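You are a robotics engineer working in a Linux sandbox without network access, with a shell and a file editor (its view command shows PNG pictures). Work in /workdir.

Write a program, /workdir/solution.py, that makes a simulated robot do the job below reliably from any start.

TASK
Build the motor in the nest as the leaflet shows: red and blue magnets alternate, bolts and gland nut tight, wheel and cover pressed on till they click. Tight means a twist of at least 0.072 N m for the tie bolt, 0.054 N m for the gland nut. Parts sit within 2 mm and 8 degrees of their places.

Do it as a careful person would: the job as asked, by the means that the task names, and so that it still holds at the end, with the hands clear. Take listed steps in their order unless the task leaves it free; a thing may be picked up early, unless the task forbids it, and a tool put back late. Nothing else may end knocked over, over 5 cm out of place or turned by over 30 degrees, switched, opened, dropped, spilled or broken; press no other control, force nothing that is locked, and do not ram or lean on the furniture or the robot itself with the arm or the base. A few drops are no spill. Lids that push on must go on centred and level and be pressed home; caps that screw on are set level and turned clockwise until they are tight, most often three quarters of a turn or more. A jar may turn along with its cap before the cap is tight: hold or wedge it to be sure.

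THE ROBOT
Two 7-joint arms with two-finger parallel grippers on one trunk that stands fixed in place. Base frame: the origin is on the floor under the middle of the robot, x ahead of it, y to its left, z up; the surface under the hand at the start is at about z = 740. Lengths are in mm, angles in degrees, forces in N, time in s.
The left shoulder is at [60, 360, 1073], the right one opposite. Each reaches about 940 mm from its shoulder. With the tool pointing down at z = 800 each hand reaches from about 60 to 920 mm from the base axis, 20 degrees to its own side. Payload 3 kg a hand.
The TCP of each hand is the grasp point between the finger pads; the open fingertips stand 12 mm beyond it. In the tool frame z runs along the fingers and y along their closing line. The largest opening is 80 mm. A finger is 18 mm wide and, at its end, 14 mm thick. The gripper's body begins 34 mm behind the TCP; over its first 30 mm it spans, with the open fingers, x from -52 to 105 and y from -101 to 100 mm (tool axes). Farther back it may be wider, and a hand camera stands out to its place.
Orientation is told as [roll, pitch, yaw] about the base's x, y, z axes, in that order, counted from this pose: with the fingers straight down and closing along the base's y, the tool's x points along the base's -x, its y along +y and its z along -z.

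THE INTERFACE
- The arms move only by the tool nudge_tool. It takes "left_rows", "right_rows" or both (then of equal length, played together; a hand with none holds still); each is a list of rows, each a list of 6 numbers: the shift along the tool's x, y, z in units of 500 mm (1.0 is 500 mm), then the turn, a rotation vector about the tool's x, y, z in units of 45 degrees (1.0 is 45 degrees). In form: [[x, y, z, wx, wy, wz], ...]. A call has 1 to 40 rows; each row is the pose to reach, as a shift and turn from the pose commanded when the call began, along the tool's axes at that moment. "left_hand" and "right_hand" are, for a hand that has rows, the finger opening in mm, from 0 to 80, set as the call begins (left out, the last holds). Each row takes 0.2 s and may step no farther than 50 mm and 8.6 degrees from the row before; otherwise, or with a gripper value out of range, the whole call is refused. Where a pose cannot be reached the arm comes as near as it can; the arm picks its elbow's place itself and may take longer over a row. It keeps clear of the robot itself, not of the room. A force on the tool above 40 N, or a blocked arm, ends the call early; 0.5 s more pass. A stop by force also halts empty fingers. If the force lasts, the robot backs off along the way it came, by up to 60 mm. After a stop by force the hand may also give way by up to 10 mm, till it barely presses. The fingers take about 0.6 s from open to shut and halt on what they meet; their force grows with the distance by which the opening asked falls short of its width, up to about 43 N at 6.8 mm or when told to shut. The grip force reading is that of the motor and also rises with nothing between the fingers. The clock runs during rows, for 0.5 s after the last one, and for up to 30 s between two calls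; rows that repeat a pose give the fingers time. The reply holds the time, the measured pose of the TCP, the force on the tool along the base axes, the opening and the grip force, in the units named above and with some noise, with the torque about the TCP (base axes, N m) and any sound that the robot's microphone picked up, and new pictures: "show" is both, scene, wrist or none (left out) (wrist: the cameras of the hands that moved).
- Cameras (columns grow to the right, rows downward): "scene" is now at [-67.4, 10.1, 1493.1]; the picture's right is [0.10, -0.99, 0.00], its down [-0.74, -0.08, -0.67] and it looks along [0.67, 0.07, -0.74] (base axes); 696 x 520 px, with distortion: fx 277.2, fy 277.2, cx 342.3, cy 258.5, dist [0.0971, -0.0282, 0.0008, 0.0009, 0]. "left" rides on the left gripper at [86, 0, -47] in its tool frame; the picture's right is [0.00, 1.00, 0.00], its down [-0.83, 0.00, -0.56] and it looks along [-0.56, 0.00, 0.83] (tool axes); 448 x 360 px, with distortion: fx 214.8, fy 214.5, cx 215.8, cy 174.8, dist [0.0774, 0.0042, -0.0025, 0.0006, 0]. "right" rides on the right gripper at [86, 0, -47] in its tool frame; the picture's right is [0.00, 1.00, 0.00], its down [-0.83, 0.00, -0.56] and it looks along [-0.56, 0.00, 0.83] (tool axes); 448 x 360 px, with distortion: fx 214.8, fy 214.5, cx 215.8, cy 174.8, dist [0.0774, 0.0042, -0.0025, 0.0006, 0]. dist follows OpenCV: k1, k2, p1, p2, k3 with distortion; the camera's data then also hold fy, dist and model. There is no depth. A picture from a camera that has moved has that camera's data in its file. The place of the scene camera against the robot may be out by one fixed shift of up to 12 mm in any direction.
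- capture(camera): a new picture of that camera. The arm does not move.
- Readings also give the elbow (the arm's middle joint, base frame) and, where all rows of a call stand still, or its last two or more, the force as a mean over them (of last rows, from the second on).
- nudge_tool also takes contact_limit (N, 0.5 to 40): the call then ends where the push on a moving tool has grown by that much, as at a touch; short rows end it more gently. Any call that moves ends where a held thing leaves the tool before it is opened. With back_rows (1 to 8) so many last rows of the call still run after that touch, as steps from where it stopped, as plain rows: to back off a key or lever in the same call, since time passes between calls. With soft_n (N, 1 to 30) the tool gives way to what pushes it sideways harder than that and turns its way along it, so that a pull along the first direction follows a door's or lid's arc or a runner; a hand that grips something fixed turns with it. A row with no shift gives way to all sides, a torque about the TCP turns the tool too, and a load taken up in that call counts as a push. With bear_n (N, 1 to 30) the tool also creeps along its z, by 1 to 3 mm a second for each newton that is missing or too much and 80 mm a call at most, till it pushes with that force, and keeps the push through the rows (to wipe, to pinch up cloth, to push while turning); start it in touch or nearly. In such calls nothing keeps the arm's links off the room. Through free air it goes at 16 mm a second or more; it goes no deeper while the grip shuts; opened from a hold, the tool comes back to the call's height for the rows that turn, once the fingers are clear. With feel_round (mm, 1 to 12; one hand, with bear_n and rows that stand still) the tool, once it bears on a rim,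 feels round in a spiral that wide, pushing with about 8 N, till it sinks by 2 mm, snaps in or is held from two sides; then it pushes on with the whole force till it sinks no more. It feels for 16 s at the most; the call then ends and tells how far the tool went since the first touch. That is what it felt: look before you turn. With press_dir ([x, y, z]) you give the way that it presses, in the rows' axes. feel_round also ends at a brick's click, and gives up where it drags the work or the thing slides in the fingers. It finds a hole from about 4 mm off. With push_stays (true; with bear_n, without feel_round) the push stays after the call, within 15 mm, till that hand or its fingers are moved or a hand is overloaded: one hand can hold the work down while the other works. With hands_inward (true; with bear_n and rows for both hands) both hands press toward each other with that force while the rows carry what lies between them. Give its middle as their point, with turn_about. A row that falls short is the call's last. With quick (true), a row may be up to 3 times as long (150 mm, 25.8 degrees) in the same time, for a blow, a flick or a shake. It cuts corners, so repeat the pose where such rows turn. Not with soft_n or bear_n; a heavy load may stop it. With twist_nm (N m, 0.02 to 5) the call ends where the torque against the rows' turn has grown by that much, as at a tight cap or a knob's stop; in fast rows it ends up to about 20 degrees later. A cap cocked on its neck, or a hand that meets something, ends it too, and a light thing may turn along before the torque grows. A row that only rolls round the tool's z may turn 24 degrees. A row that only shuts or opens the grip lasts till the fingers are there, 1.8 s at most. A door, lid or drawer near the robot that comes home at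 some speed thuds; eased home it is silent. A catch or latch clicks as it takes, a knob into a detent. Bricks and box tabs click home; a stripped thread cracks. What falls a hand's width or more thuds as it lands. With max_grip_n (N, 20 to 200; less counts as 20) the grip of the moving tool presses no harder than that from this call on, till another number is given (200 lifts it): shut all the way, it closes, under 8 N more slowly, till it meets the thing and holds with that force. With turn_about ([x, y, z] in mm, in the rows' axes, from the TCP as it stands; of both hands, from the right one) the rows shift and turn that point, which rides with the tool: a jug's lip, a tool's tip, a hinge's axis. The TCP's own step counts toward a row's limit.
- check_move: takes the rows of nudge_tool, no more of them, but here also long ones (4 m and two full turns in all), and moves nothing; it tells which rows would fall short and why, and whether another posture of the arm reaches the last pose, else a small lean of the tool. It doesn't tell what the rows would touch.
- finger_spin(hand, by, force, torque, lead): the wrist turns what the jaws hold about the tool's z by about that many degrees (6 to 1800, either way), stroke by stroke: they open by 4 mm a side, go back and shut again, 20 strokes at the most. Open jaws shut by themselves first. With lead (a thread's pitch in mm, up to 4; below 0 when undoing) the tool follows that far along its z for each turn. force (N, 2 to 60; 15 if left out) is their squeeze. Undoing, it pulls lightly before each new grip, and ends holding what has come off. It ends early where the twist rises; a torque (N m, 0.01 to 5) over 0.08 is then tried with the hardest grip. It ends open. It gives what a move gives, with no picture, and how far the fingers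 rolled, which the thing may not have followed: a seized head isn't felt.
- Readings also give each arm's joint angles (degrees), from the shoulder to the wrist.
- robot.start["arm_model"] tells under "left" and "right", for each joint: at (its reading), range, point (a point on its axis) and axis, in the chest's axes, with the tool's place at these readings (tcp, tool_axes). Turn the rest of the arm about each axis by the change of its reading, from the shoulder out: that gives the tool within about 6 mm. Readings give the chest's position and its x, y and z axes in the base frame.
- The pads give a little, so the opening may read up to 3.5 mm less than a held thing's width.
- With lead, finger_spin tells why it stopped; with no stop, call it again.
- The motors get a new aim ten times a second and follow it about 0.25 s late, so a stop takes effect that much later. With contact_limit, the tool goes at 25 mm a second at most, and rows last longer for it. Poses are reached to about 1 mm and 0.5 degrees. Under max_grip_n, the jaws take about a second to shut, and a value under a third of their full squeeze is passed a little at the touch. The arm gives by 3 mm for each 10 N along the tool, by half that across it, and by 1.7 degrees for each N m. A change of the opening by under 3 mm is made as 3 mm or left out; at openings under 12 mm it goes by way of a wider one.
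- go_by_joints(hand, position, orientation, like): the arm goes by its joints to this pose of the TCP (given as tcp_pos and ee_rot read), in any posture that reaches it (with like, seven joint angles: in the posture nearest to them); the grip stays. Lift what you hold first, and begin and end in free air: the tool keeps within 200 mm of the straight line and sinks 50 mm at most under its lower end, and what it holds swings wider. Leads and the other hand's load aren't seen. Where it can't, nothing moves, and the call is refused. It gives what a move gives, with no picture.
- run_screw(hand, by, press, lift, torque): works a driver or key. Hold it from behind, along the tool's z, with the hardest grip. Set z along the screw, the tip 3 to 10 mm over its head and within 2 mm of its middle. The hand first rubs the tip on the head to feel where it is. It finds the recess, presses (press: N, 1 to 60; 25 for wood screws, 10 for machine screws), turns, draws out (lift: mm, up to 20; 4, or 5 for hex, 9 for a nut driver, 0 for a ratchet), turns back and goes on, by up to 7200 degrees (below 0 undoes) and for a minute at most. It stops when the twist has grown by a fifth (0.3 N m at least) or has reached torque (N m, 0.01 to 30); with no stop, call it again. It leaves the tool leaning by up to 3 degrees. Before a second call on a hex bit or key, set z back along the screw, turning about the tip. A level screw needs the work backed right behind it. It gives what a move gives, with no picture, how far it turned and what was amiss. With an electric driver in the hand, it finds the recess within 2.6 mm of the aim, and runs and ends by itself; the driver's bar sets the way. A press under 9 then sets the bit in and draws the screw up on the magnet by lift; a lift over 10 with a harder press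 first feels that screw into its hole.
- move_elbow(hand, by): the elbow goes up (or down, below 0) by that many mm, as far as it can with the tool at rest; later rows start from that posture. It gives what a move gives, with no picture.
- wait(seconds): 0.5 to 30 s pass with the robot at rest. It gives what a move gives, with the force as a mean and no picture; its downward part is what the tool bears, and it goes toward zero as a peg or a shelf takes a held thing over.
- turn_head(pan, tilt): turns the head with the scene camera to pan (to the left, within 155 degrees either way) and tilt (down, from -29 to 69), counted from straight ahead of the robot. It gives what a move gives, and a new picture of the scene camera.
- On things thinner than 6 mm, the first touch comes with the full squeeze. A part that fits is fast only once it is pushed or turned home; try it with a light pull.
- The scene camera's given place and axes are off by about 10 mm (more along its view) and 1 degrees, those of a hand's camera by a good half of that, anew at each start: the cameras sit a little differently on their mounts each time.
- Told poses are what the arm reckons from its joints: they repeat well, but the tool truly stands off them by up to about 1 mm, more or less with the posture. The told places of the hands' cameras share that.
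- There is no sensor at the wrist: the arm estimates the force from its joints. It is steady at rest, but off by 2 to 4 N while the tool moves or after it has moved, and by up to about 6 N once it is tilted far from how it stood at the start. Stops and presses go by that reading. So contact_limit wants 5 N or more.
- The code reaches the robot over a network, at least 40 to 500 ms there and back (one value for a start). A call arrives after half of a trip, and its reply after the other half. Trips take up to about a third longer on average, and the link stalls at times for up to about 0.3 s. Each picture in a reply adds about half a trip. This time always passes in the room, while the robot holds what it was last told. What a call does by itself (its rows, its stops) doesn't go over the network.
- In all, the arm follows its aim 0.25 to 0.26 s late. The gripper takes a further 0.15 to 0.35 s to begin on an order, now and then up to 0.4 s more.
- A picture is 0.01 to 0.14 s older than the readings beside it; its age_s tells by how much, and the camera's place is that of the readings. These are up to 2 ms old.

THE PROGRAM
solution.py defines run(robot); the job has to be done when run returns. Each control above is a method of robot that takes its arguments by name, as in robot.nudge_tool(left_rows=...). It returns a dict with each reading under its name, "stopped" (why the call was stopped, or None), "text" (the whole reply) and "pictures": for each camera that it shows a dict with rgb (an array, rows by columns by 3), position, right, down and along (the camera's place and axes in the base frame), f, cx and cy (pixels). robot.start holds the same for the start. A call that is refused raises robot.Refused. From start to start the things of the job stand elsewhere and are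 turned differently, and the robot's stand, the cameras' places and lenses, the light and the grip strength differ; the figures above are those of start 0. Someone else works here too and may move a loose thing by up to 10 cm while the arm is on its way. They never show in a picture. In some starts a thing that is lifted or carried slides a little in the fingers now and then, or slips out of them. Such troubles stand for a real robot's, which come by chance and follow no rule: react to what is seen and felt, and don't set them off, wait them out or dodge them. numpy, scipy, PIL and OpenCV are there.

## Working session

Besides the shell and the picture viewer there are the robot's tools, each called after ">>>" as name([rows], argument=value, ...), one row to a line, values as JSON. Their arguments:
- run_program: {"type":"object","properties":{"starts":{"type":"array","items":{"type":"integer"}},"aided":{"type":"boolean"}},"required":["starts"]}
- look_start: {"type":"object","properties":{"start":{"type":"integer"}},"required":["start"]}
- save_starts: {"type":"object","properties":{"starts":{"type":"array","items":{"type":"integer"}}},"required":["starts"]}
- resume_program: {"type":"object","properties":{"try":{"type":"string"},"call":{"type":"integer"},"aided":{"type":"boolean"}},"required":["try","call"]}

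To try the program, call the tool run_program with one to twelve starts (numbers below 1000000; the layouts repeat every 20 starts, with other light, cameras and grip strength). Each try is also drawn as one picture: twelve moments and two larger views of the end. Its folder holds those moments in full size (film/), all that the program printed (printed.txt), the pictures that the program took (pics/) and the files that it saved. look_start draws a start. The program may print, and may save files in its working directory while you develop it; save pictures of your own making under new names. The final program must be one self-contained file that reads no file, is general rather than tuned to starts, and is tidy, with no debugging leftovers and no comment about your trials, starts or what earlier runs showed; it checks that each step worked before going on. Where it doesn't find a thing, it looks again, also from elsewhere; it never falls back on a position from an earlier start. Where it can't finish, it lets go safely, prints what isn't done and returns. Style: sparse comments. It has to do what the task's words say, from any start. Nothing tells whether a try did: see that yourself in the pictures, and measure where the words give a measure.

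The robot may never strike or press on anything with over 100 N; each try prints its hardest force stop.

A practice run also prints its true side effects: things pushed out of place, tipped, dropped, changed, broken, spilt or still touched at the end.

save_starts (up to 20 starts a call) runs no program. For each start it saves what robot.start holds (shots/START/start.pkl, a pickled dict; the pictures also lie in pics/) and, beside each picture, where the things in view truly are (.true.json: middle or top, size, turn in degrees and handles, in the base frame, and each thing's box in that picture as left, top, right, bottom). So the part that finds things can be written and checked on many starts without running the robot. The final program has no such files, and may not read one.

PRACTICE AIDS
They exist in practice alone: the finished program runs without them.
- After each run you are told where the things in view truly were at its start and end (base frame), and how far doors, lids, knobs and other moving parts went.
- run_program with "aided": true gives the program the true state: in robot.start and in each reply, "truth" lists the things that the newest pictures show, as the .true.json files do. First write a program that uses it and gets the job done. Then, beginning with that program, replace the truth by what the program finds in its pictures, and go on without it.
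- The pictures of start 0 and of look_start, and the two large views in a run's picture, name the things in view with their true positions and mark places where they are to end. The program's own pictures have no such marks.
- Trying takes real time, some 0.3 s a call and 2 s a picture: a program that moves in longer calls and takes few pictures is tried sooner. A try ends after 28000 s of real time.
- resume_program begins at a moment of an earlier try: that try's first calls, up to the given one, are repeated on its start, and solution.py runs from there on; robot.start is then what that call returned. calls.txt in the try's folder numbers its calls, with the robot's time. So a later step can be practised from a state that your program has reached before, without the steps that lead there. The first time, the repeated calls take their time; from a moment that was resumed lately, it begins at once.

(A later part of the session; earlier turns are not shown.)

```bash
cd /workdir/dev; cat v5_sight.py v2_parts.py
```

```text
# ---------------------------------------------------------------- seeing

LEVELS = (2, 4.5, 7, 10, 14, *range(18, 160, 4))


def attitudes(part, cloud, upright):
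    """The turns in which to try the part on a cloud."""
    period = part.plug[1] if part.plug else part.period
    level = [pose(yaw=a) for a in range(0, period or 1, 10)]
    if upright:
        return level
    offsets = cloud - cloud.mean(0)
    x, y, z = np.linalg.eigh(offsets.T @ offsets)[1][:, -1]
    along, slope = np.degrees(np.arctan2(y, x)), np.degrees(np.arccos(np.clip(z, -1, 1)))
    axes = [(along + a, 90) for a in range(0, 180 if part.flips else 360, 12)] + [(along, slope), (along + 180, 180 - slope)]
    axes += [(a, tilt) for a in range(0, 360, 30) for tilt in ((25, 55) if part.flips else (25, 55, 125, 155))]
    turns = [pose(yaw=a, pitch=tilt) @ pose(yaw=spin) for a, tilt in axes
             for spin in range(0, period or 1, 90 if tilt == 90 or period > 90 else 30)]
    return turns + level + ([] if part.flips else [R @ pose(roll=180) for R in level])


class Sight(Bench):
    def find_nest(self):
        """A first place for the nest, from the pale fixtures on the green mat in the scene camera's picture."""
        g = lattice(450, 6.0)
        tops = np.max([np.where(s.outline.outside(g) < -3, s.z1, 0) for shape in FIXTURES for s in shape.slabs], 0)
        gap = np.min([s.outline.outside(g) for shape in FIXTURES for s in shape.slabs], 0)
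        pale, green = (g + tops[:, None] * UP)[tops > 0][::4], g[(gap > 8) & (gap < 30) & (g[:, 0] < 60)][::8]
        shifts = lattice(260, 5.0) + (640, 50, TABLE)
        for pan, tilt in ((0, 48), (12, 42), (-12, 54)):
            view = View(self.robot.turn_head(pan=pan, tilt=tilt)["pictures"]["scene"])
            red = view.tint[..., 0] - np.median(sample(view.tint[..., 0], view.project(shifts[None, ::7])))
            red, found = np.clip(red / 0.25, 0, 1), []
            for yaw in range(-12, 13, 3):
                on, off = (sample(red, view.project(shifts[:, None] + apply(pose(yaw=yaw), p))).mean(1) for p in (pale, green))
                found.append(((on - off).max(), *shifts[(on - off).argmax()], yaw))
            score, *place = max(found)
            if score > 0.45:
                return pose(*place)
        raise Trouble("the nest is not in sight")

    def find_leaflet(self, views):
        """Its foot is where none of the views shows the mat."""
        step, g = 4.0, lattice(520, 4.0)
        bare = np.zeros(len(g), bool)
        for view in views:
            uv = view.project(apply(self.nest, g))
            mat = np.median(view.tint[view.tint[..., 0] < np.percentile(view.tint[..., 0], 25)], 0)
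            bare |= (np.linalg.norm(sample(view.tint, uv) - mat, axis=-1) < 0.12) & view.within(uv)
        bare = bare.reshape(261, 261).T.astype(np.float32)
        inside, outside = (box(200 + d, 210 + d, 200).rim(12)[0] for d in (-4, 4))
        shifts, found = lattice(200, step)[:, :2] + (220, 0), []
        for yaw in range(-30, 31, 2):
            a, b = (sample(bare, (shifts[:, None] + p[p[:, 0] < 120] @ pose(yaw=yaw)[:2, :2].T) / step + 130).mean(1)
                    for p in (outside, inside))
            found.append(((a - b).max(), *shifts[(a - b).argmax()], 0, yaw))
        score, *place = max(found)
        if score > 0.4:
            self.leaflet = self.nest @ pose(*place)

    def on_bench(self, points):
        x, y, _ = np.moveaxis(apply(inv(self.nest), points), -1, 0)
        return (x > -335) & (x < 400) & (np.abs(y) < 628)

    def strangers(self, view):
        """For each pixel: 1 where something unknown shows, -1 on the bare mat or a bare fixture, 0 where it is not told."""
        fixtures = [(shape, self.nest) for shape in FIXTURES]
        known = view.outline(self.things()[len(FIXTURES):] + view.blockers + self.props(), 2)
        known |= view.outline([(NEST_PLATE, self.nest)], 2) & ~view.outline([(Shape(NEST.slabs[1]), self.nest)], -2)
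        near, within = view.outline(fixtures, 3), view.outline(fixtures, -2) & ~known
        uv = np.mgrid[:view.size[1]:4, :view.size[0]:4][::-1].transpose(1, 2, 0) + 1.5
        known |= ~np.kron(self.on_bench(view.on_level(uv, TABLE)).reshape(uv.shape[:2]), np.ones((4, 4), bool))
        bare = ~known & ~near
        mat = np.median(view.tint[bare], 0) if bare.sum() > 3000 else np.array([-0.25, -0.2])
        pale = np.median(view.tint[within], 0) - mat if within.sum() > 300 else np.array([0.3, -0.07])
        off = view.tint - mat
        off -= (near * np.clip(off @ pale / (pale @ pale), 0, 1.1))[..., None] * pale
        return np.where(known, 0, np.where(np.linalg.norm(off, axis=2) > 0.135, 1, -1)).astype(np.int8)

    def lumps(self, views, centre, span, step, heights):
        """Clouds of points, largest first, at which the views agree that something unknown stands."""
        points = lattice(span, step, heights) + (*centre[:2], TABLE)
        masks = [cv2.dilate(self.strangers(view).astype(np.float32), np.ones((2, 2))) for view in views]

        def votes(q):
            return np.array([sample(mask, uv) * view.within(uv) for mask, view, uv in
                             ((m, v, v.project(q)) for m, v in zip(masks, views))])

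        kept = np.concatenate([(votes(q) > 0.4).sum(0) >= 2 for q in np.array_split(points, 20)]) & self.on_bench(points)
        things = self.things() + self.props()
        for shape, T in things:
            kept[kept] = shape.distance(apply(inv(T), points[kept])) > 1
        q = points[kept]
        vote = votes(q)
        for row, view in zip(vote, views):
            row[row != 0] *= unhidden(q[row != 0], view.camera[:3, 3], things)
        kept[kept] = (vote > 0.4).sum(0) >= 2 + 3 * (vote < -0.6).sum(0)
        side = int(np.sqrt(len(points) / len(heights)))
        labels, count = ndimage.label(kept.reshape(side, side, -1), np.ones((3, 3, 3)))
        clouds = [points[kept][labels.ravel()[kept] == i + 1] for i in range(count)]
        return sorted(clouds, key=len, reverse=True)

    def overview(self, arm, height=300):
        """Pictures of this arm's half of the bench."""
        self.send_home(self.other(arm))
        views = []
        for x, y, turn in ((-200, 130, 0), (-200, 400, 0), (60, 420, 0), (80, 130, 0), (-30, 330, -90), (-30, 250, 90)):
            T = pose(*apply(self.nest, (x, arm.sign * y, height)), turn * arm.sign) @ DOWN
            views.append(self.look(arm, arm.drawn_in(T, 12), 80))
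        return views

    def calibrate(self, arm):
        """Finds how the hand's camera sits, and the nest as this arm sees it; returns an overview."""
        self.send_home(self.other(arm))
        views = []
        for turn, height, ahead, tip in ((0, 230, -60, 0), (0, 160, -15, 0), (95, 160, -15, 0), (-80, 160, -15, 0),
                                         (-80, 175, -15, 20), (-80, 175, -15, -18), (-170, 160, -15, 0), (-170, 215, 20, 0)):
            centre = pose(*self.nest[:2, 3], TABLE + 40, arm.bearing(self.nest) + arm.sign * turn)
            views.append(self.look(arm, arm.drawn_in(centre @ pose(pitch=tip) @ pose(ahead, 0, height - 40) @ DOWN), 80))
            if len(views) == 1 and arm is self.arms[0]:
                self.nest = scan(views, NEST, [self.nest], lattice(66, 2.0), blur=1.6)[0][1]
        marks = np.array([(0, 0, 40), (40, 40, 40), (-40, 40, 40), (0, -40, 40)])
        seen = [view.project(apply(scan([view], NEST, [self.nest], lattice(26, 2.0), blur=1.6)[0][1], marks)) for view in views]
        sigma = np.array([6, 6, 6, 0.8, 0.8, 0.8, 20, 20, 0.7, 3])

        def place(x, view):
            return inv(view.told @ twist(x[:6])) @ self.nest @ pose(*x[6:])

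        def misfit(x):
            return np.concatenate([(v.pixels(apply(place(x, v), marks)) - uv).ravel() / 2 for v, uv in zip(views, seen)]
                                  + [x / sigma])

        first = least_squares(misfit, np.zeros(10), loss="cauchy").x
        first = refine(views, NEST, place, np.zeros(10), sigma / 4, (), (7, 5, 4, 3, 2), first, 0.15).x
        overview = self.overview(arm)
        fit = refine(views + overview, NEST, place, np.zeros(10), sigma / 4, (), (3, 2, 1.5, 1.5), first, 0.15)
        if fit.score < 0.4:
            raise Trouble(f"the {arm.side} camera could not be checked against the nest")
        arm.fix, found = twist(fit.x[:6]), self.nest @ pose(*fit.x[6:])
        if arm is self.arms[0]:
            self.nest = shifted(found, z=TABLE - found[2, 3])
        change = self.nest[:3, 3] - found[:3, 3]
        arm.shift, arm.bias = arm.shift + change, arm.bias - change
        for view in overview:
            view.correct(arm.fix, change)
        return overview

    def look_round(self, point, height, count, *without):
        """Views of the point from up to four sides, by the arm that is best placed."""
        arm = min(self.arms, key=lambda a: np.linalg.norm(a.shoulder - point) + 0.15 * np.linalg.norm(a.tool[:3, 3] - point))
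        self.send_home(self.other(arm))
        facing = arm.bearing(pose(*point))
        return [self.look(arm, self.viewpoint(arm, point, facing + arm.sign * turn, height, 22, *without), 80)
                for turn in ((0, -90, -170, 85) if count < 4 else (85, 0, -90, -170))[:count]]

    def recognise(self, part, views, cloud, upright):
        """The pose at the cloud in which the part matches the views best."""
        centre, others = cloud.mean(0), self.around(cloud.mean(0), part)
        masks = [self.strangers(view) for view in views]
        blobs = [view.outline([(Shape(Slab(hull(cloud), cloud[:, 2].min(), cloud[:, 2].max())), np.eye(4))], 3) & (mask > 0)
                 for view, mask in zip(views, masks)]

        def worth(score, T):
            skin = apply(T, part.shape.skin(4))
            buried = np.any([skin[:, 2] < TABLE - 3] + [shape.distance(apply(inv(T), skin)) < -2 for shape, T in others], 0)
            shown = np.concatenate([view.outline([(part.shape, T)], 2)[blob] for view, blob in zip(views, blobs)])
            return score * (1 if upright else min(1, 0.2 + shown.sum() / max(1, len(shown)))) - buried.mean()

        poses = np.array([pose(*centre) @ R @ pose(*-part.shape.middle) for R in attitudes(part, cloud, upright)])
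        poses[:, 2, 3] += TABLE - spread(poses, part.shape.points)[..., 2].min(1)
        ups = self.rise(spread(poses, part.shape.skin(6)), -2, 0, part)
        poses = [*poses, *(shifted(T, z=up) for T, up in zip(poses, ups) if up > 1.5)]
        found = scan(views, part.shape, poses, lattice(24 if upright else 10, 1.5), others)
        found = [T for _, T in sorted(found[:200], key=lambda pair: -worth(*pair))]
        resting = [T for T in found if abs(wrap(tilt_of(T), 90)) < 0.5][:2 if upright else 6]
        fits = [settle(views, part.shape, T, (2, 2, 0.2, 0.6, 0.6, 5), others) for T in resting]
        for T in [] if upright else found[:6]:
            fits.append(settle(views, part.shape, T, (2, 2, 2, 8, 8, 8), others, windows=(5, 4, 3, 2, 1.5, 1.5)))
            fits[-1].score -= 0.06
        most = max(1, *(fit.count for fit in fits))
        for fit in fits:
            fit.score = worth(min(fit.score, 0.3 + (fit.score - 0.3) * fit.count / most), fit.pose)
        best = max(fits, key=lambda fit: fit.score)
        told = np.concatenate([mask[view.outline([(part.shape, best.pose)])] for view, mask in zip(views, masks)])
        best.score *= min(1, 3 * (told > 0).sum() / max(30, (told != 0).sum()))
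        return best

    def examine(self, cloud):
        """Views from close by of a thing that may lie anyhow, and its cloud as they show it."""
        for _ in range(2):
            centre = cloud.mean(0)
            views = self.look_round(centre, 150, 3)
            cloud = max(self.lumps(views, centre, 90, 2.5, LEVELS) or [cloud],
                        key=lambda near: np.exp(-np.linalg.norm(near - centre, axis=1) / 15).sum())
            if np.linalg.norm(cloud.mean(0) - centre) < 25:
                break
        return views, cloud

    def identify(self, parts, clouds, views, upright):
        """Looks at one cloud after another till each of the parts has turned up; returns those that have not."""
        fits, best = [], []
        for cloud in clouds:
            try:
                close, cloud = (self.look_round(np.r_[cloud.mean(0)[:2], TABLE + 15], 200, 2), cloud) if upright else self.examine(cloud)
            except Trouble:
                continue
            fits.append([(self.recognise(part, close, cloud, upright), close) for part in parts])
            scores = np.array([[fit.score for fit, _ in row] for row in fits])
            best = [(parts[j], *fits[i][j]) for i, j in zip(*linear_sum_assignment(scores, True)) if scores[i, j] > 0.36]
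            if len(best) == len(parts) and min(fit.score for _, fit, _ in best) > 0.5:
                break
        for part, fit, _ in best:
            part.pose, part.lost = fit.pose, False
        for part, _, close in best:
            if part.plug:
                part.oriented = upright
                part.oriented = self.orient(part, close + views)
        return [part for part in parts if part.pose is None or part.lost]

    def orient(self, part, views):
        """Turns the part's pose to where its white connector shows; false if the views do not tell."""
        middle, period = part.plug
        spot = np.array([(0, y, z) for y in (-4, 0, 4) for z in (-2, 2)]) + middle
        others = [(Shape(part.shape.slabs[0]), part.pose), *self.around(part.middle, part)]
        flips = [np.eye(4), part.flip][:1 + (part.shape is STATOR and not part.oriented)]

        def shine(T):
            rgb = np.vstack([view.colours(apply(T, spot), others, view.image) for view in views])
            return max(1.0, np.median(2 * rgb[:, 0] - rgb[:, 1])) if len(rgb) > 3 else 0.0

        faces = sorted((max((part.pose @ pose(yaw=turn) @ F for F in flips), key=shine) for turn in range(0, 360, period)), key=shine)
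        least, *_, second, first = map(shine, faces)
        sure = first > (1.25 * second + 4 if least else 1.8 * second + 10)
        if sure:
            part.pose = faces[-1]
        return sure

    def redness(self, views, points):
        """Well over 0 where these points look red, well under 0 where they look blue."""
        tints = np.vstack([view.colours(points, (), view.tint) for view in views])
        return float(np.median(tints @ (1, -1))) if len(tints) else 0.0

    def in_slot(self, magnet, views):
        """Whether the magnet's end shows in its colour, flush with the rotor."""
        rotor = self.parts["rotor"].pose
        grey = apply(rotor, [(*c, 77.3) for d in (8, 9, 10) for c in corners(d)])
        end = apply(self.goal(magnet), [(x, 0, 30.3) for x in range(-3, 4)])
        views = [view for view in views if unhidden(end[3:4], view.camera[:3, 3], [(Shape(*ROTOR.slabs[-2:]), rotor)])[0]]
        return bool(views) and (self.redness(views, end) - self.redness(views, grey) - 0.05) * magnet.colour > 0.25

    def follow(self, part, views, others):
        """Corrects the pose of a part in the motor, which may have been pushed or turned a little."""
        turns = [part.pose @ pose(yaw=a) for a in (range(-21, 22, 3) if part.shape is ROTOR else (0,))]
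        found = scan(views, part.shape, turns, lattice(1, 0.5), others)
        T = max(found, key=lambda f: f[0] - 0.001 * abs(yaw_of(inv(part.pose) @ f[1])))[1]
        fit = settle(views, part.shape, T, (0.4, 0.4, 0.3, 0.5, 0.5, 2), others, windows=(3, 2, 1.5, 1.5))
        if fit.score > 0.3 and fit.count > 60:
            part.pose = shifted(fit.pose, z=part.pose[2, 3] - fit.pose[2, 3])

    def survey(self):
        self.stand_back()
        self.nest = self.find_nest()
        views = [view for arm in self.arms for view in self.calibrate(arm)]
        self.find_leaflet(views)
        for part in self.parts.values():
            part.pose = None if part.home is None else self.nest @ part.home
        missing = [part for part in self.parts.values() if part.pose is None]
        for height in (None, 340, 270):
            views = [view for arm in self.arms for view in self.overview(arm, height)] if height else views
            clouds = self.lumps(views, self.nest[:3, 3], 640, 4, (3, 9, 16, 26, 40, 56, 72))[:len(missing) + 5]
            clouds[:len(missing)] = sorted(clouds[:len(missing)], key=lambda cloud: cloud[0, 1])
            missing = self.identify(missing, clouds, views, height != 270)
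            if not missing:
                return
        raise Trouble(f"the {missing[0].name} was not found")

    def find(self, part):
        """Looks for a lost part: round where it was last, then all over the bench."""
        last = part.pose
        middle = apply(last, part.shape.middle)
        try:
            views = self.look_round(np.r_[middle[:2], TABLE + 20], 210, 4, part)
            for place in (part.seat, part.home):
                part.pose = last if place is None else self.goal(part) if place is part.seat else self.nest @ place
                slotted = part.shape is MAGNET and place is part.seat
                if place is not None and np.linalg.norm((part.middle - middle)[:2]) < 70 and (
                        self.in_slot(part, views) if slotted else self.confirm(part, views, 3, 0.5)):
                    part.lost = False
                    return
            for span, step, height in ((150, 2.5, 0), (640, 4, 300), (640, 4, 260)):
                part.pose = None
                if height:
                    views = [view for arm in self.arms for view in self.overview(arm, height)]
                clouds = self.lumps(views, self.nest[:3, 3] if height else middle, span, step,
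                                    LEVELS[:5] + LEVELS[5:21:2] if height else LEVELS)
                if not self.identify([part], clouds[:5], views, False):
                    return
        finally:
            part.pose = last if part.lost else part.pose
        raise Trouble(f"the {part.name} was not found")

    def face(self, part):
        """The point of the part to aim the camera at."""
        points = apply(part.pose, part.shape.points)
        return np.r_[part.middle[:2], max(part.middle[2], points[:, 2].max() - 20)]

    def confirm(self, part, views, span, least=0.3, keep=False):
        """Corrects the part's pose from the views; false if they do not show it within the span. With keep, the pose
        stays, and a part that other things hide passes."""
        others = self.around(part.middle, part)
        turns = np.arange(-(span // 3), span // 3 + 1) * span / 2.5 if part.period and part.shape.radius > 20 and span > 3 else (0,)
        T = scan(views, part.shape, [part.pose @ pose(yaw=a) for a in turns], lattice(span, 1.0), others)[0][1]
        fit = settle(views, part.shape, T, (1.5, 1.5, 0.5, 0.6, 0.6, 3), others, windows=(3, 2, 1.5, 1.5))
        if fit.score > least and not keep:
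            part.pose = fit.pose
        return fit.score > least or keep and fit.count < 30

    def check_grasp(self, arm, view, doubt=False):
        """Corrects the grasp for what the part has moved in the fingers; false if the view does not show it there."""
        shape, others = arm.part.shape, self.around(arm.load[:3, 3])

        def fitted(grasp, sigma):
            fit = refine([view], shape, lambda x, _: inv(view.camera) @ view.tool @ twist(x) @ inv(grasp), np.zeros(6), sigma,
                         others, (3, 2, 1.5, 1.5), slack=0.15)
            fit.pose = grasp @ inv(twist(fit.x))
            return fit

        tight, pads = (0.25, 0.3, 1.0, 0.7, 1.2, 0.5), lattice(8, 4)[:, [0, 2, 1]] + (0, 0, 3.5)
        fits = [fitted(arm.grasp, tight)]
        if doubt or fits[0].score < 0.4:
            for pitches, aside, most, sigma in ((range(-45, 46, 3), 12, 6, (1, 0.3, 1, 0.7, 2, 0.5)), ((0,), 0, 1, tight)):
                turns = [view.tool @ pose(pitch=a) @ inv(arm.taken) for a in pitches]
                slides = np.array([(x, 0, z) for x in range(-aside, aside + 1) for z in range(-5, 32)]) @ view.tool[:3, :3].T
                grasps = [inv(T) @ view.tool for _, T in scan([view], shape, turns, slides, others)[:most]]
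                fits += [fitted(G, sigma) for G in grasps if shape.distance(apply(G, pads)).min() < 0.5]

        def worth(fit):
            moved = np.abs(untwist(inv(arm.taken) @ fit.pose))
            tipped = min(0.012 * moved[4], 0.08 + 0.002 * moved[4]) * (1 + (fit.score < 0.55))
            price = 0.06 * (fit is not fits[0]) + 0.02 * min(5, moved[0]) + tipped
            return fit.score * min(1, fit.count / max(1, fits[0].count)) ** 0.5 - price

        best = max(fits, key=worth)
        old, new = (apply(inv(G), shape.points) for G in (arm.grasp, best.pose))
        moved = (np.linalg.norm(new - old, axis=1) > 1 + 0.008 * np.linalg.norm(old, axis=1)).any()
        if worth(best) > 0.25 and (moved or doubt):
            arm.grasp = best.pose
        self.verdict = best, fits[1:]
        return worth(best) > 0.25


# ---------------------------------------------------------------- the kit (mm; z = 0 is a thing's underside)

BOLT_HOLES = corners(23.5)
SLOTS = [(11.8, 0.0), (0.0, 11.8), (-11.8, 0.0), (0.0, -11.8)]

NEST = Shape(Slab(box(61, 61), 0, 6, "t"),
             Slab(box(42.5, 42.5, cut=6), 6, 40, "ts", [(Disc(19.5), 36.2, 41), Disc(5.3)]),
             *(Slab(box(*((4.6, 6.5, s * 35, t * 20.7) if k else (6.5, 4.6, t * 20.7, s * 35))), 40, 45)
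               for k in (0, 1) for s in (-1, 1) for t in (-1, 1)),
             marks=[(Disc(19.5), 40), (Disc(5.3), 36.2)], step=2.0)
FLANGE = Shape(Slab(box(30, 30, cut=3), 3, 10, "ts", [(Disc(13.2), 6, 11), Disc(7)]),
               Slab(Disc(24.7), 10, 13.5, "", [Disc(13.6)]), Slab(Disc(19), 0, 3, "", [Disc(7)]),
               marks=[(Disc(14.2), 13.5), (Disc(7.1), 6), (Disc(24), 13.7), *((Disc(2.2, *c), 10) for c in BOLT_HOLES)])
SHIELD = Shape(Slab(box(30, 30, cut=3), 0, 12.3, "ts", [Disc(6)]),
               Slab(Disc(23.9), 12.3, 16.2, "th", [Disc(21.6)]),
               *(Slab(Disc(2.6, *c), 12.3, 17) for c in corners(11.3)),
               *(Slab(Disc(1.3, *c), 17, 23.5) for c in corners(11.3)),
               marks=[(Disc(6), 12.5), *((Disc(2.55, *c), 12.3) for c in BOLT_HOLES)])
ROTOR = Shape(Slab(Disc(3.5), 0, 1.4), Slab(Disc(4.8), 1.4, 40, "sb"), Slab(Disc(6.5), 40, 45), Slab(Disc(16.4), 45, 76.5, "tsb"),
              Slab(Disc(4.8), 76.5, 107, "ts"), Slab(Disc(2.9), 107, 114.6, "ts"), step=1.0,
              marks=[(box(6.2, 2.2, x, y) if y else box(2.2, 6.2, x, y), 76.7) for x, y in SLOTS])
STATOR = Shape(Slab(box(29.7, 29.7, cut=17), 0, 52, "tsbh", [Disc(24.8)]), Slab(Disc(24.8), 4, 44, "", [Disc(17.5)]),
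               Slab(box(2, 8, -32), 30, 42), step=1.6)
BEARING = Shape(Slab(Disc(12.9), 0.3, 7.9, "tb", [Disc(5)]), marks=[(Disc(10.7), 7.9), (Disc(7.1), 7.9), (Disc(4.95), 7.9)])
RING = Shape(Slab(Disc(16), 0.3, 3, "tb"), Slab(Disc(8), 3, 7.8, "th", [Disc(4.9)]))
WASHER = Shape(Slab(Disc(12), 0, 1.4, "t", [Disc(5.3)]))
MAGNET = Shape(Slab(box(6, 2), 1.2, 28.4, "tsb"), Slab(box(5.2, 1.2), 0, 29.6, "tb"), step=0.7)
BOLT = Shape(Slab(Disc(2.15), 0.6, 66, "s"), Slab(Disc(4.4), 66, 70, "tsb"), step=0.7)
BOLT_HOLE = Shape(Slab(Disc(4), 62, 63, "h", [Disc(2.55)]), step=0.7)
BOARD = Shape(Slab(Disc(20.3), 0, 1.6, "t", [Disc(6.5)]), Slab(box(2.8, 6.2, -16), 1.6, 7.6, "t"),
              marks=[(Disc(3.1, *c), 1.6) for c in corners(11.3)])
WHEEL = Shape(Slab(Disc(12), 0, 9, "tsb"), Slab(Disc(6.5), 9, 10, "h", [Disc(3)]), step=1.0)
COVER = Shape(Slab(Disc(26.6), 0, 21.3, "tsb"), Slab(Disc(25), 21.3, 23), Slab(Disc(7.5), 23, 32, "th", [Disc(4.8)]),
              step=1.6)
NUT = Shape(Slab(Disc(11.8), 0, 11, "sb"), Slab(Disc(11), 11, 15, "th", [Disc(3.8)]), step=1.0)
DRIVER = Shape(Slab(Disc(3), 0, 85), Slab(Disc(13), 85, 118), Slab(box(6, 3.3, -24.7), 102, 108, "t"),
               Slab(rounded(20.8, 6), 118, 217, "tsb"), Slab(box(17, 17), 113, 221), step=1.6,
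               marks=[(box(5, 1), 221), (box(1, 5), 221)])

# Fixtures in the nest's frame.
TRAY = Shape(Slab(box(22, 110, 80, 298), 0, 8, "t"),
             *(Slab(Disc(r, 80, y), 8, z) for y in (211, 269, 327, 385) for r, z in ((8, 16.8), (4.4, 24))), step=4)
MAGNET_RACK = Shape(Slab(box(16, 72, -50, -170), 0, 16, "t"), step=4)
BOLT_RACK = Shape(Slab(box(14, 72, 105, -145), 0, 46, "t"), step=4)
TOOL_STAND = Shape(Slab(box(35, 95, 100, -350), 0, 70, "t"), step=4)
ROTOR_STAND = Shape(Slab(box(26, 26, 75, 125, cut=5), 0, 44, "th", [Disc(5.3, 75, 125)]), step=2)
BOARD_STAND = Shape(Slab(Disc(21, -35, -310), 0, 6), Slab(Disc(9, -35, -310), 6, 16.8))
FIXTURES = [NEST, TRAY, MAGNET_RACK, BOLT_RACK, TOOL_STAND, ROTOR_STAND, BOARD_STAND]
NEST_PLATE = Shape(NEST.slabs[0])
PROPS = Shape(Slab(Disc(4, 100, -395), 0, 100), Slab(Disc(17, 100, -395), 90, 198), Slab(box(100, 130, 395, 450), 0, 110), step=50)
WALLS = Shape(Slab(box(900, 50, 0, 705), 0, 900), Slab(box(50, 900, 525, 0), 0, 900), step=50)
LEAFLET = Shape(*(Slab(box(85 - 6.25 * k, 107, 82 + 6.25 * k, y), 0, 19.2 * (k + 1)) for k in range(13) for y in (-107, 107)),
                step=50)


class Hold:
    """Where the jaws can pinch a part: the width there, a point on its axis, how far the TCP stays short of that point,
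    the turns of the jaws that suit (None: any) and how far they may sit off the middle. With placing, the part can go
    into the motor from this hold; with ends, the jaws close along its axis."""

    def __init__(self, width, z, short=0.0, jaws=None, aside=0.0, placing=False, girth=0.0, ends=False):
        self.width, self.short, self.jaws, self.aside, self.placing = width, short, jaws, aside, placing
        self.girth, self.ends, self.frame = max(girth, width), ends, pose(z=z, roll=90 * ends)


class Part:
    """seat and home are poses in the nest's frame; the part looks the same after each period of turn (0: round) and,
    with flips, upside down. Over its seat it meets the motor at the height entry and may be let go below the height
    loose. It is aimed at the part named onto. plug: the middle of its white connector, and its period without that.
    press: the opening with which the fingertips can press it down."""

    def __init__(self, name, shape, seat, entry, loose, holds, period=0, flips=False, home=None, onto=None, plug=None,
                 press=None):
        self.name, self.shape, self.seat, self.entry, self.loose, self.holds = name, shape, seat, entry, loose, holds
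        self.period, self.flips, self.home, self.onto, self.plug, self.press = period, flips, home, onto, plug, press
        self.flip, self.slender = pose(z=shape.height, roll=180), shape.height > 2 * holds[0].width
        self.pose, self.lost, self.oriented, self.fitted, self.fast, self.colour = None, False, True, False, False, 0

    @property
    def middle(self):
        return apply(self.pose, self.shape.middle)


def kit():
    square, eight, wide, flat = (0, 90, 180, 270), range(0, 360, 45), (90, 270), (0, 180)

    def top(*numbers):
        return Hold(*numbers, placing=True)

    def ends(length):
        return Hold(length, length / 2, 8, flat, ends=True)

    def bearing(name, z, entry, loose, short, y, onto):
        return Part(name, BEARING, pose(z=z), entry, loose, [top(25.6, 5.5, short)], 0, True, pose(80, y, 17), onto,
                    press=13 if onto else 0)

    parts = [
        Part("flange", FLANGE, pose(z=37), 6, 4.5, [top(60, 7, 7, square, 20)], 90),
        bearing("front bearing", 44, 7, 6.2, 9, 211, None),
        Part("rotor", ROTOR, pose(z=12), 40, 5, [top(9.6, 94), Hold(32.8, 56), Hold(9.6, 28)], 90),
        *(Part(f"magnet {i + 1}", MAGNET, None, 30, 18,
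               [top(12, 27, 0, wide), Hold(12, 1, 0, wide), Hold(4, 1, 0, flat), ends(29.6)],
               180, True, pose(-50, -116 - 36 * i, 4), "rotor") for i in range(4)),
        Part("balance ring", RING, pose(z=88.5), 38.5, 15, [top(32, 2, 5.5), top(16, 6, 9.8)], home=pose(80, 327, 17),
             onto="rotor", press=13),
        Part("stator", STATOR, pose(z=47.5), 80, 3, [top(59.4, 49, 2, eight), Hold(59.4, 8, 6, eight)], 360,
             plug=((-32, 0, 39), 45)),
        bearing("rear bearing", 97, 30, 12, 6, 269, "rotor"),
        Part("washer", WASHER, pose(z=105), 22, 10, [top(24, 1.2, 6)], 0, True, pose(80, 385, 17), "rotor", press=13),
        Part("shield", SHIELD, pose(z=97.5), 30, 3, [top(60, 9, 6, square, 20)], 90),
        *(Part(f"bolt {i + 1}", BOLT, pose(*c, 47), 63, 24,
               [Hold(4.4, 55.5, placing=True, girth=8.8), Hold(4.4, 34), Hold(4.4, 12), ends(69.6)],
               home=pose(105, -91 - 36 * i, 4), onto="shield") for i, c in enumerate(BOLT_HOLES)),
        Part("driver", DRIVER, pose(100, -306, 5), 65, 2, [top(42, 199, 0, square), Hold(42, 135, 0, square)], 360,
             home=pose(100, -306, 5)),
        Part("hall board", BOARD, pose(z=114.5), 12.5, 5, [top(40.6, 1.2, 7.5)], 360, home=pose(-35, -310, 17), onto="shield",
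             plug=((-16, 0, 5), 90)),
        Part("wheel", WHEEL, pose(z=119), 8, 4.5, [top(24, 6.5, 7.7)], flips=True, onto="rotor", press=0),
        Part("cover", COVER, pose(z=110), 20, 3.2, [top(53.2, 17, 2)], onto="shield", press=0),
        Part("gland nut", NUT, pose(z=137), 6, 4.6, [top(23.6, 10, 4)], onto="cover"),
    ]
    return {p.name: p for p in parts}
```

```bash
cd /workdir/dev; cat v1_geom.py
```

```text
"""Builds the brushless motor in its nest, following the leaflet's steps."""
import functools
import itertools

import cv2
import numpy as np
from scipy import ndimage
from scipy.optimize import least_squares, linear_sum_assignment
from scipy.spatial.transform import Rotation


# ---------------------------------------------------------------- poses

def pose(x=0.0, y=0.0, z=0.0, yaw=0.0, roll=0.0, pitch=0.0):
    T = np.eye(4)
    T[:3, :3] = Rotation.from_euler("xyz", [roll, pitch, yaw], degrees=True).as_matrix()
    T[:3, 3] = x, y, z
    return T


def twist(v):
    """Pose from a shift and a rotation vector in degrees."""
    T = np.eye(4)
    T[:3, :3] = Rotation.from_rotvec(v[3:6], degrees=True).as_matrix()
    T[:3, 3] = v[:3]
    return T


def untwist(T):
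    return np.r_[T[:3, 3], Rotation.from_matrix(T[:3, :3]).as_rotvec(degrees=True)]


def inv(T):
    out = np.eye(4)
    out[:3, :3] = T[:3, :3].T
    out[:3, 3] = -T[:3, :3].T @ T[:3, 3]
    return out


def apply(T, points):
    return np.asarray(points, float) @ T[:3, :3].T + T[:3, 3]


def shifted(T, x=0.0, y=0.0, z=0.0):
    out = T.copy()
    out[:3, 3] += x, y, z
    return out


def wrap(angle, period=360.0):
    return (angle + period / 2) % period - period / 2


def unit(v):
    return v / (np.linalg.norm(v, axis=-1, keepdims=True) + 1e-9)


def square_to(v, axis):
    """The way of v, without what lies along the unit axis."""
    return unit(v - (v * axis).sum(-1, keepdims=True) * axis)


def spread(poses, points):
    """The points as each of the poses carries them."""
    poses = np.asarray(poses)
    return points @ poses[:, :3, :3].transpose(0, 2, 1) + poses[:, None, :3, 3]


def about(point, turn):
    """A turn (rotation vector, degrees) about a point."""
    return twist(np.r_[point, turn]) @ pose(*-np.asarray(point))


def yaw_of(T):
    return np.degrees(np.arctan2(T[..., 1, 0] - T[..., 0, 1], T[..., 0, 0] + T[..., 1, 1]))


def tilt_of(T):
    return np.degrees(np.arccos(np.clip(T[..., 2, 2], -1, 1)))


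def apart(A, B):
    return float(np.hypot(*(A[:2, 3] - B[:2, 3])))


DOWN = np.diag([-1.0, 1.0, -1.0, 1.0])
UP = np.array([0.0, 0.0, 1.0])


# ---------------------------------------------------------------- shapes

class Disc:
    def __init__(self, r, x=0.0, y=0.0):
        self.r, self.c = r, np.array([x, y], float)
        a = np.arange(20) * np.pi / 10
        self.p = self.c + r * np.c_[np.cos(a), np.sin(a)]

    def outside(self, q):
        return np.hypot(q[..., 0] - self.c[0], q[..., 1] - self.c[1]) - self.r

    def rim(self, step):
        n = 4 * max(3, int(np.pi * self.r / step / 2))
        a = (np.arange(n) + 0.5) * 2 * np.pi / n
        out = np.c_[np.cos(a), np.sin(a)]
        return self.c + self.r * out, out

    def sides(self, eye):
        d = eye[:2] - self.c
        if np.hypot(*d) < 1.2 * self.r:
            return np.zeros((0, 2)), np.zeros((0, 2))
        a = np.arctan2(d[1], d[0]) + np.arccos(self.r / np.hypot(*d)) * np.array([-1, 1])
        out = np.c_[np.cos(a), np.sin(a)]
        return self.c + self.r * out, out


class Poly:
    """Convex outline, corners given anticlockwise."""

    def __init__(self, corners):
        self.p = np.array(corners, float)
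        self.d = np.roll(self.p, -1, 0) - self.p
        self.n = unit(np.c_[self.d[:, 1], -self.d[:, 0]])
        self.h = (self.n * self.p).sum(1)
        self.c = self.p.mean(0)
        self.r = np.linalg.norm(self.p - self.c, axis=1).max()

    def outside(self, q):
        return (q[..., :2] @ self.n.T - self.h).max(-1)

    def rim(self, step):
        points, out = [], []
        for p, d, n in zip(self.p, self.d, self.n):
            length = np.hypot(*d)
            k = max(1, int((length - 1.5) / step))
            along = 0.5 + (np.arange(k) - (k - 1) / 2) * step / length
            points.append(p + along[:, None] * d)
            out.append(np.tile(n, (k, 1)))
        return np.vstack(points), np.vstack(out)

    def sides(self, eye):
        front = self.n @ eye[:2] > self.h
        edge = front != np.roll(front, 1)
        out = self.n + np.roll(self.n, 1, 0)
        return self.p[edge], unit(out)[edge]


def box(a, b, x=0.0, y=0.0, cut=0.0):
    """Rectangle of half sizes a, b, its corners cut by that much."""
    if not cut:
        return Poly([(x + a, y - b), (x + a, y + b), (x - a, y + b), (x - a, y - b)])
    quarter = [(a, b - cut), (a - cut, b)]
    half = quarter + [(-u, v) for u, v in quarter[::-1]]
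    return Poly(np.array(half + [(-u, -v) for u, v in half]) + (x, y))


def rounded(a, r):
    """Square of half size a with corners of that radius."""
    angles = np.radians([quarter + t for quarter in range(0, 360, 90) for t in (0, 30, 60, 90)])
    return Poly((a - r) * np.repeat(corners(1), 4, 0) + r * np.c_[np.cos(angles), np.sin(angles)])


def corners(d):
    return [(d, d), (-d, d), (-d, -d), (d, -d)]


def hull(points):
    return Poly(cv2.convexHull(np.round(points[:, :2], 1).astype(np.float32))[:, 0])


class Slab:
    """An upright prism. show: its edges worth matching (top, sides, bottom, holes' rims above and under)."""

    def __init__(self, outline, z0, z1, show="", holes=()):
        self.outline, self.z0, self.z1, self.show = outline, z0, z1, show
        self.holes = [h if isinstance(h, tuple) else (h, z0 - 1, z1 + 1) for h in holes]
        self.points = np.array([(x, y, z) for z in (z0, z1) for x, y in outline.p])

    def distance(self, q):
        return np.maximum(self.outline.outside(q), np.maximum(self.z0 - q[..., 2], q[..., 2] - self.z1))

    def hides(self, points, eye, grow):
        ray = eye - points + 1e-6
        offset, flat = points[:, :2] - self.outline.c, (ray[:, :2] ** 2).sum(1)
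        middle = -(offset * ray[:, :2]).sum(1) / flat
        half = np.sqrt(np.maximum(middle ** 2 - ((offset ** 2).sum(1) - (self.outline.r + grow) ** 2) / flat, 0))
        levels = (np.array([self.z0 + 0.1, self.z1 - 0.1]) - points[:, 2:]) / ray[:, 2:]
        near = np.maximum(np.maximum(levels.min(1), middle - half), 0.003)
        far = np.minimum(np.minimum(levels.max(1), middle + half), 1.0)
        hidden = far > near
        if hidden.any():
            t = near[hidden, None] + (far - near)[hidden, None] * np.linspace(0.01, 0.99, 11)
            q = points[hidden, None] + t[..., None] * ray[hidden, None]
            inside = self.outline.outside(q) < grow
            for hole, low, high in self.holes:
                inside &= ~((hole.outside(q) < -grow) & (q[..., 2] >= low) & (q[..., 2] <= high))
            hidden[hidden] = inside.any(1)
        return hidden


class Shape:
    """A thing made of slabs, with further marks (outline, z) on its faces."""

    def __init__(self, *slabs, marks=(), step=1.2):
        self.slabs, self.step = slabs, step
        rims = list(marks)
        for s in slabs:
            rims += [(s.outline, z) for key, z in (("t", s.z1), ("b", s.z0)) if key in s.show]
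            rims += [(h[0], z) for key, z in (("h", s.z1), ("u", s.z0)) if key in s.show for h in s.holes
                     if h[1] < z < h[2]]
        self.rims = []
        for outline, z in rims:
            p, out = outline.rim(step)
            zero = np.zeros(len(p))
            self.rims.append((np.c_[p, zero + z], np.c_[-out[:, 1], out[:, 0], zero], np.c_[out, zero]))
        self.points = np.vstack([s.points for s in slabs])
        self.height = self.points[:, 2].max()
        self.middle = (self.points.min(0) + self.points.max(0)) / 2
        self.radius = np.linalg.norm(self.points - self.middle, axis=1).max()

    def distance(self, q):
        return np.min([s.distance(q) for s in self.slabs], 0)

    @functools.lru_cache(None)
    def skin(self, step):
        """Points on the surface, about that far apart."""
        points = []
        for s in self.slabs:
            rim = s.outline.rim(step)[0]
            rim = np.vstack([rim, s.outline.p]) if isinstance(s.outline, Poly) else rim
            face = lattice(s.outline.r, step)[:, :2] + s.outline.c
            face = face[s.outline.outside(face) < -1]
            points += [(*p, z) for z in np.linspace(s.z0, s.z1, int((s.z1 - s.z0) / step) + 2) for p in rim]
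            points += [(*p, z) for z in (s.z0, s.z1) for p in face]
        points = np.array(points)
        return points[self.distance(points) > -0.5]

    def hides(self, points, eye, grow):
        return np.any([s.hides(points, eye, grow) for s in self.slabs], 0)

    def edges(self, eye):
        """Points, tangents, outward normals and curve numbers of the edges seen from eye."""
        curves = list(self.rims)
        for s in self.slabs:
            if "s" in s.show:
                p, out = s.outline.sides(eye)
                z = np.arange(s.z0 + 1, s.z1 - 0.5, 1.5 * self.step)
                n = len(p) * len(z)
                curves.append((np.c_[np.repeat(p, len(z), 0), np.tile(z, len(p))], np.tile([0, 0, 1.0], (n, 1)),
                               np.c_[np.repeat(out, len(z), 0), np.zeros(n)]))
        ids = np.concatenate([np.full(len(c[0]), i) for i, c in enumerate(curves)])
        P, T, N = (np.vstack([c[k] for c in curves]) for k in range(3))
        seen = ~self.hides(P, eye, -0.25)
        return P[seen], T[seen], N[seen], ids[seen]


# ---------------------------------------------------------------- pictures

class View:
    """One picture; told is the camera's pose as reported, camera the corrected one."""

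    def __init__(self, picture, fix=np.eye(4), shift=0.0):
        self.rgb = picture["rgb"]
        self.image = self.rgb.astype(np.float32)
        self.f = np.array([picture["f"], picture.get("fy", picture["f"])])
        self.c = np.array([picture["cx"], picture["cy"]])
        self.dist = np.array(picture.get("dist", np.zeros(5)), float)
        self.told = np.eye(4)
        axes = np.array([picture["right"], picture["down"], picture["along"]]).T
        self.told[:3, :3] = Rotation.from_matrix(axes).as_matrix()
        self.told[:3, 3] = np.add(picture["position"], shift)
        self.camera, self.blockers = self.told @ fix, []
        self.size = np.array(self.rgb.shape[1::-1])
        self._fields = {}
        grey = self.image.mean(2)
        soft = np.log(cv2.GaussianBlur(self.image, (0, 0), 0.7) + 4)
        self.tint = soft[..., ::2] - soft[..., 1:2]
        self.noise = max(0.4, 1.48 * np.median(np.abs(cv2.Laplacian(grey, cv2.CV_32F))) / 3.0)

    def correct(self, fix, shift):
        self.told = shifted(self.told, *shift)
        self.camera, self.blockers = self.told @ fix, [(shape, shifted(T, *shift)) for shape, T in self.blockers]

    def pixels(self, q):
        """Pixels of points given in the camera's frame."""
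        depth = np.maximum(q[..., 2], 1e-3)
        x, y = np.clip(q[..., 0] / depth, -1.9, 1.9), np.clip(q[..., 1] / depth, -1.9, 1.9)
        k1, k2, p1, p2, k3 = self.dist
        r2 = np.minimum(x * x + y * y, 2.6)
        g = 1 + r2 * (k1 + r2 * (k2 + r2 * k3))
        return np.stack([x * g + 2 * p1 * x * y + p2 * (r2 + 2 * x * x),
                         y * g + p1 * (r2 + 2 * y * y) + 2 * p2 * x * y], -1) * self.f + self.c

    def project(self, points):
        return self.pixels(apply(inv(self.camera), points))

    def colours(self, points, others, image):
        """What the image holds at those of the points that show."""
        uv = self.project(points)
        return sample(image, uv[self.within(uv) & unhidden(points, self.camera[:3, 3], (*others, *self.blockers))])

    def on_level(self, uv, z):
        K = np.array([[self.f[0], 0, self.c[0]], [0, self.f[1], self.c[1]], [0, 0, 1]])
        n = cv2.undistortPoints(np.asarray(uv, float).reshape(-1, 1, 2), K, self.dist).reshape(-1, 2)
        rays = np.c_[n, np.ones(len(n))] @ self.camera[:3, :3].T
        return self.camera[:3, 3] + rays * (z - self.camera[2, 3]) / np.minimum(rays[:, 2:], -1e-3)

    def within(self, uv, border=3):
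        return ((uv >= border) & (uv <= self.size - 1 - border)).all(-1)

    def outline(self, things, grow=0):
        """Mask of the pixels that these (shape, pose) cover, grown by that many pixels."""
        mask = np.zeros(self.rgb.shape[:2], np.uint8)
        for shape, T in things:
            for slab in shape.slabs:
                q = apply(inv(self.camera) @ T, np.vstack([slab.points, (slab.points + np.roll(slab.points, 1, 0)) / 2]))
                if (q[:, 2] > 5).sum() > 2:
                    uv = np.round(8 * self.pixels(q[q[:, 2] > 5])).astype(np.int32)
                    cv2.fillConvexPoly(mask, cv2.convexHull(uv), 1, shift=3)
        brush = np.ones((2 * abs(grow) + 1,) * 2, np.uint8)
        return (cv2.dilate if grow > 0 else cv2.erode)(mask, brush) > 0

    def field(self, blur):
        """Edge strength by direction, as a vector at twice the edge's angle, of length below 1."""
        if blur not in self._fields:
            soft = cv2.GaussianBlur(self.image, (0, 0), blur)
            gx, gy = (cv2.Sobel(soft, cv2.CV_32F, *d, ksize=3) / 8 for d in ((1, 0), (0, 1)))
            xx, yy, xy = (gx * gx).mean(2), (gy * gy).mean(2), (gx * gy).mean(2)
            level = (0.03 * soft.mean(2) + 1.0) / np.hypot(blur, 1.0) + 0.7 * self.noise / blur ** 2
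            self._fields[blur] = np.dstack([xx - yy, 2 * xy]) / (xx + yy + level ** 2)[..., None]
        return self._fields[blur]


def sample(image, uv):
    n = uv.size // 2
    flat = np.zeros((n // 256 + 1, 256, 2), np.float32)
    flat.reshape(-1, 2)[:n] = uv.reshape(-1, 2)
    out = cv2.remap(image, flat, None, cv2.INTER_LINEAR, borderMode=cv2.BORDER_REPLICATE)
    return out.reshape(-1, *image.shape[2:])[:n].reshape(uv.shape[:-1] + image.shape[2:])


def unhidden(points, eye, things):
    """Which points none of the things (shape, pose) hides from the eye."""
    seen = np.ones(len(points), bool)
    for shape, T in things:
        back = inv(T)
        q, e = apply(back, points), apply(back, eye)
        near = np.linalg.norm(np.cross(shape.middle - e, unit(q - e)), axis=1) < shape.radius + 1
        if near.any():
            seen[near] &= ~shape.hides(q[near], e, 0.6)
    return seen


def visible_edges(view, shape, Q, others):
    """The edges that show with the shape at Q (camera frame): points, outward normals, curves, pixels, pixel normals."""
    P, T, N, ids = shape.edges(inv(Q)[:3, 3])
    uv = view.pixels(apply(Q, P))
    d = view.pixels(apply(Q, P + 0.1 * T)) - uv
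    n = np.c_[d[:, 1], -d[:, 0]] / (np.linalg.norm(d, axis=1)[:, None] + 1e-9)
    keep = view.within(uv) & unhidden(apply(view.camera @ Q, P), view.camera[:3, 3], (*others, *view.blockers))
    return P[keep], N[keep], ids[keep], uv[keep], n[keep]


def nearest_edges(view, uv, n, window):
    """Offset along n to the best edge within the window, and a weight from its contrast."""
    steps = np.arange(-window - 1.5, window + 1.51, 0.5)
    t = np.c_[-n[:, 1], n[:, 0]]
    line = uv[:, None] + steps[None, :, None] * n[:, None]
    profile = sum(sample(view.image, line + k * t[:, None]) for k in (-1.2, -0.4, 0.4, 1.2)) / 4
    slope = (profile[:, 4:] + 2 * profile[:, 3:-1] - 2 * profile[:, 1:-3] - profile[:, :-4]) / 4
    g = np.sqrt((slope ** 2).mean(2))
    at = steps[3:-3]
    mid = g[:, 1:-1]
    peaks = np.where((mid >= g[:, :-2]) & (mid >= g[:, 2:]), mid, 0)
    k = (np.sqrt(peaks) * np.exp(-0.5 * (at / (0.7 * window)) ** 2)).argmax(1)
    i = np.arange(len(k))
    a, b, c = g[i, k], g[i, k + 1], g[i, k + 2]
    offset = at[k] + 0.25 * (a - c) / np.minimum(a - 2 * b + c, -1e-6)
    level = 0.035 * profile.mean((1, 2)) + 0.8 * view.noise + 0.5
    strength = peaks[i, k] ** 2
    return np.clip(offset, -window - 1, window + 1), strength / (strength + level ** 2)


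class Fit:
    def __init__(self, x, score, count):
        self.x, self.score, self.count, self.pose = x, score, count, None


def refine(views, shape, place, x0, sigma, others=(), windows=(4, 3, 2, 1.5, 1.5), start=None, slack=0.3):
    """Fits the numbers x, where place(x, view) is the shape's pose in the camera's frame, to the pictures' edges.

    x0 and sigma are the prior; each curve may also grow or shrink by about slack mm."""
    x0, sigma = np.array(x0, float), np.array(sigma, float)
    x = x0.copy() if start is None else np.array(start, float)
    m, curves = len(x), len(shape.rims) + len(shape.slabs)
    grown = np.zeros(curves)
    prior = np.r_[1 / sigma ** 2, np.full(curves, 1 / slack ** 2)]
    for window in windows:
        rows = []
        for view in views:
            Q = place(x, view)
            P, N, ids, _, n = visible_edges(view, shape, Q, others)
            if len(P) < 4:
                continue
            P = P + N * grown[ids, None]
            uv = view.pixels(apply(Q, P))
            J = np.zeros((len(P), m + curves))
            for k in range(m):
                moved = view.pixels(apply(place(x + 0.01 * np.eye(m)[k], view), P))
                J[:, k] = ((moved - uv) * n).sum(1) / 0.01
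            J[np.arange(len(P)), m + ids] = ((view.pixels(apply(Q, P + 0.01 * N)) - uv) * n).sum(1) / 0.01
            rows.append((J, *nearest_edges(view, uv, n, window)))
        if not rows:
            return Fit(x, 0.0, 0)
        J, r, w = (np.concatenate(c) for c in zip(*rows))
        step = np.zeros(m + curves)
        for scale in (0.6, 0.4, 0.3):
            weight = w / (1 + ((r - J @ step) / (scale * window)) ** 2) ** 2
            H = J.T @ (J * weight[:, None]) + np.diag(prior)
            step = np.linalg.solve(H, J.T @ (weight * r) - prior * np.r_[x - x0, grown])
        x, grown = x + step[:m], grown + step[m:]
    score = float(np.mean(w * np.exp(-0.5 * ((r - J @ step) / 0.7) ** 2)))
    return Fit(x, score, len(r))


def lattice(span, step, heights=(0.0,)):
    g = np.arange(-int(span / step), int(span / step) + 1) * step
    return np.array([(x, y, z) for x in g for y in g for z in heights], float)


def scan(views, shape, poses, shifts, others=(), blur=1.2, most=140):
    """For each pose the shift at which the shape's edges match the pictures best: [(score, pose)], best first."""
    found = []
    for T in poses:
        total, weight = 0.0, 1e-6
        for view in views:
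            back = inv(view.camera)
            P, _, _, _, n = visible_edges(view, shape, back @ T, others)
            if len(P) < 12:
                continue
            pick = np.linspace(0, len(P) - 1, min(most, len(P))).astype(int)
            uv = view.pixels(apply(back @ T, P[pick])[None] + (shifts @ back[:3, :3].T)[:, None])
            along = np.c_[n[pick, 0] ** 2 - n[pick, 1] ** 2, 2 * n[pick, 0] * n[pick, 1]]
            total = total + len(P) * ((sample(view.field(blur), uv) * along).sum(-1) * view.within(uv, 1)).mean(1)
            weight += len(P)
        found.append((float(np.max(total) / weight), shifted(T, *shifts[np.argmax(total)])))
    return sorted(found, key=lambda f: -f[0])


def settle(views, shape, T, sigma, others=(), **options):
    """The shape's pose near T as the pictures show it; sigma is the doubt in shift and turn about its middle."""
    middle = apply(T, shape.middle)

    def moved(x):
        return shifted(about(middle, x[3:]) @ T, *x[:3])

    fit = refine(views, shape, lambda x, view: inv(view.camera) @ moved(x), np.zeros(6), sigma, others, **options)
    fit.pose = moved(fit.x)
    return fit
```

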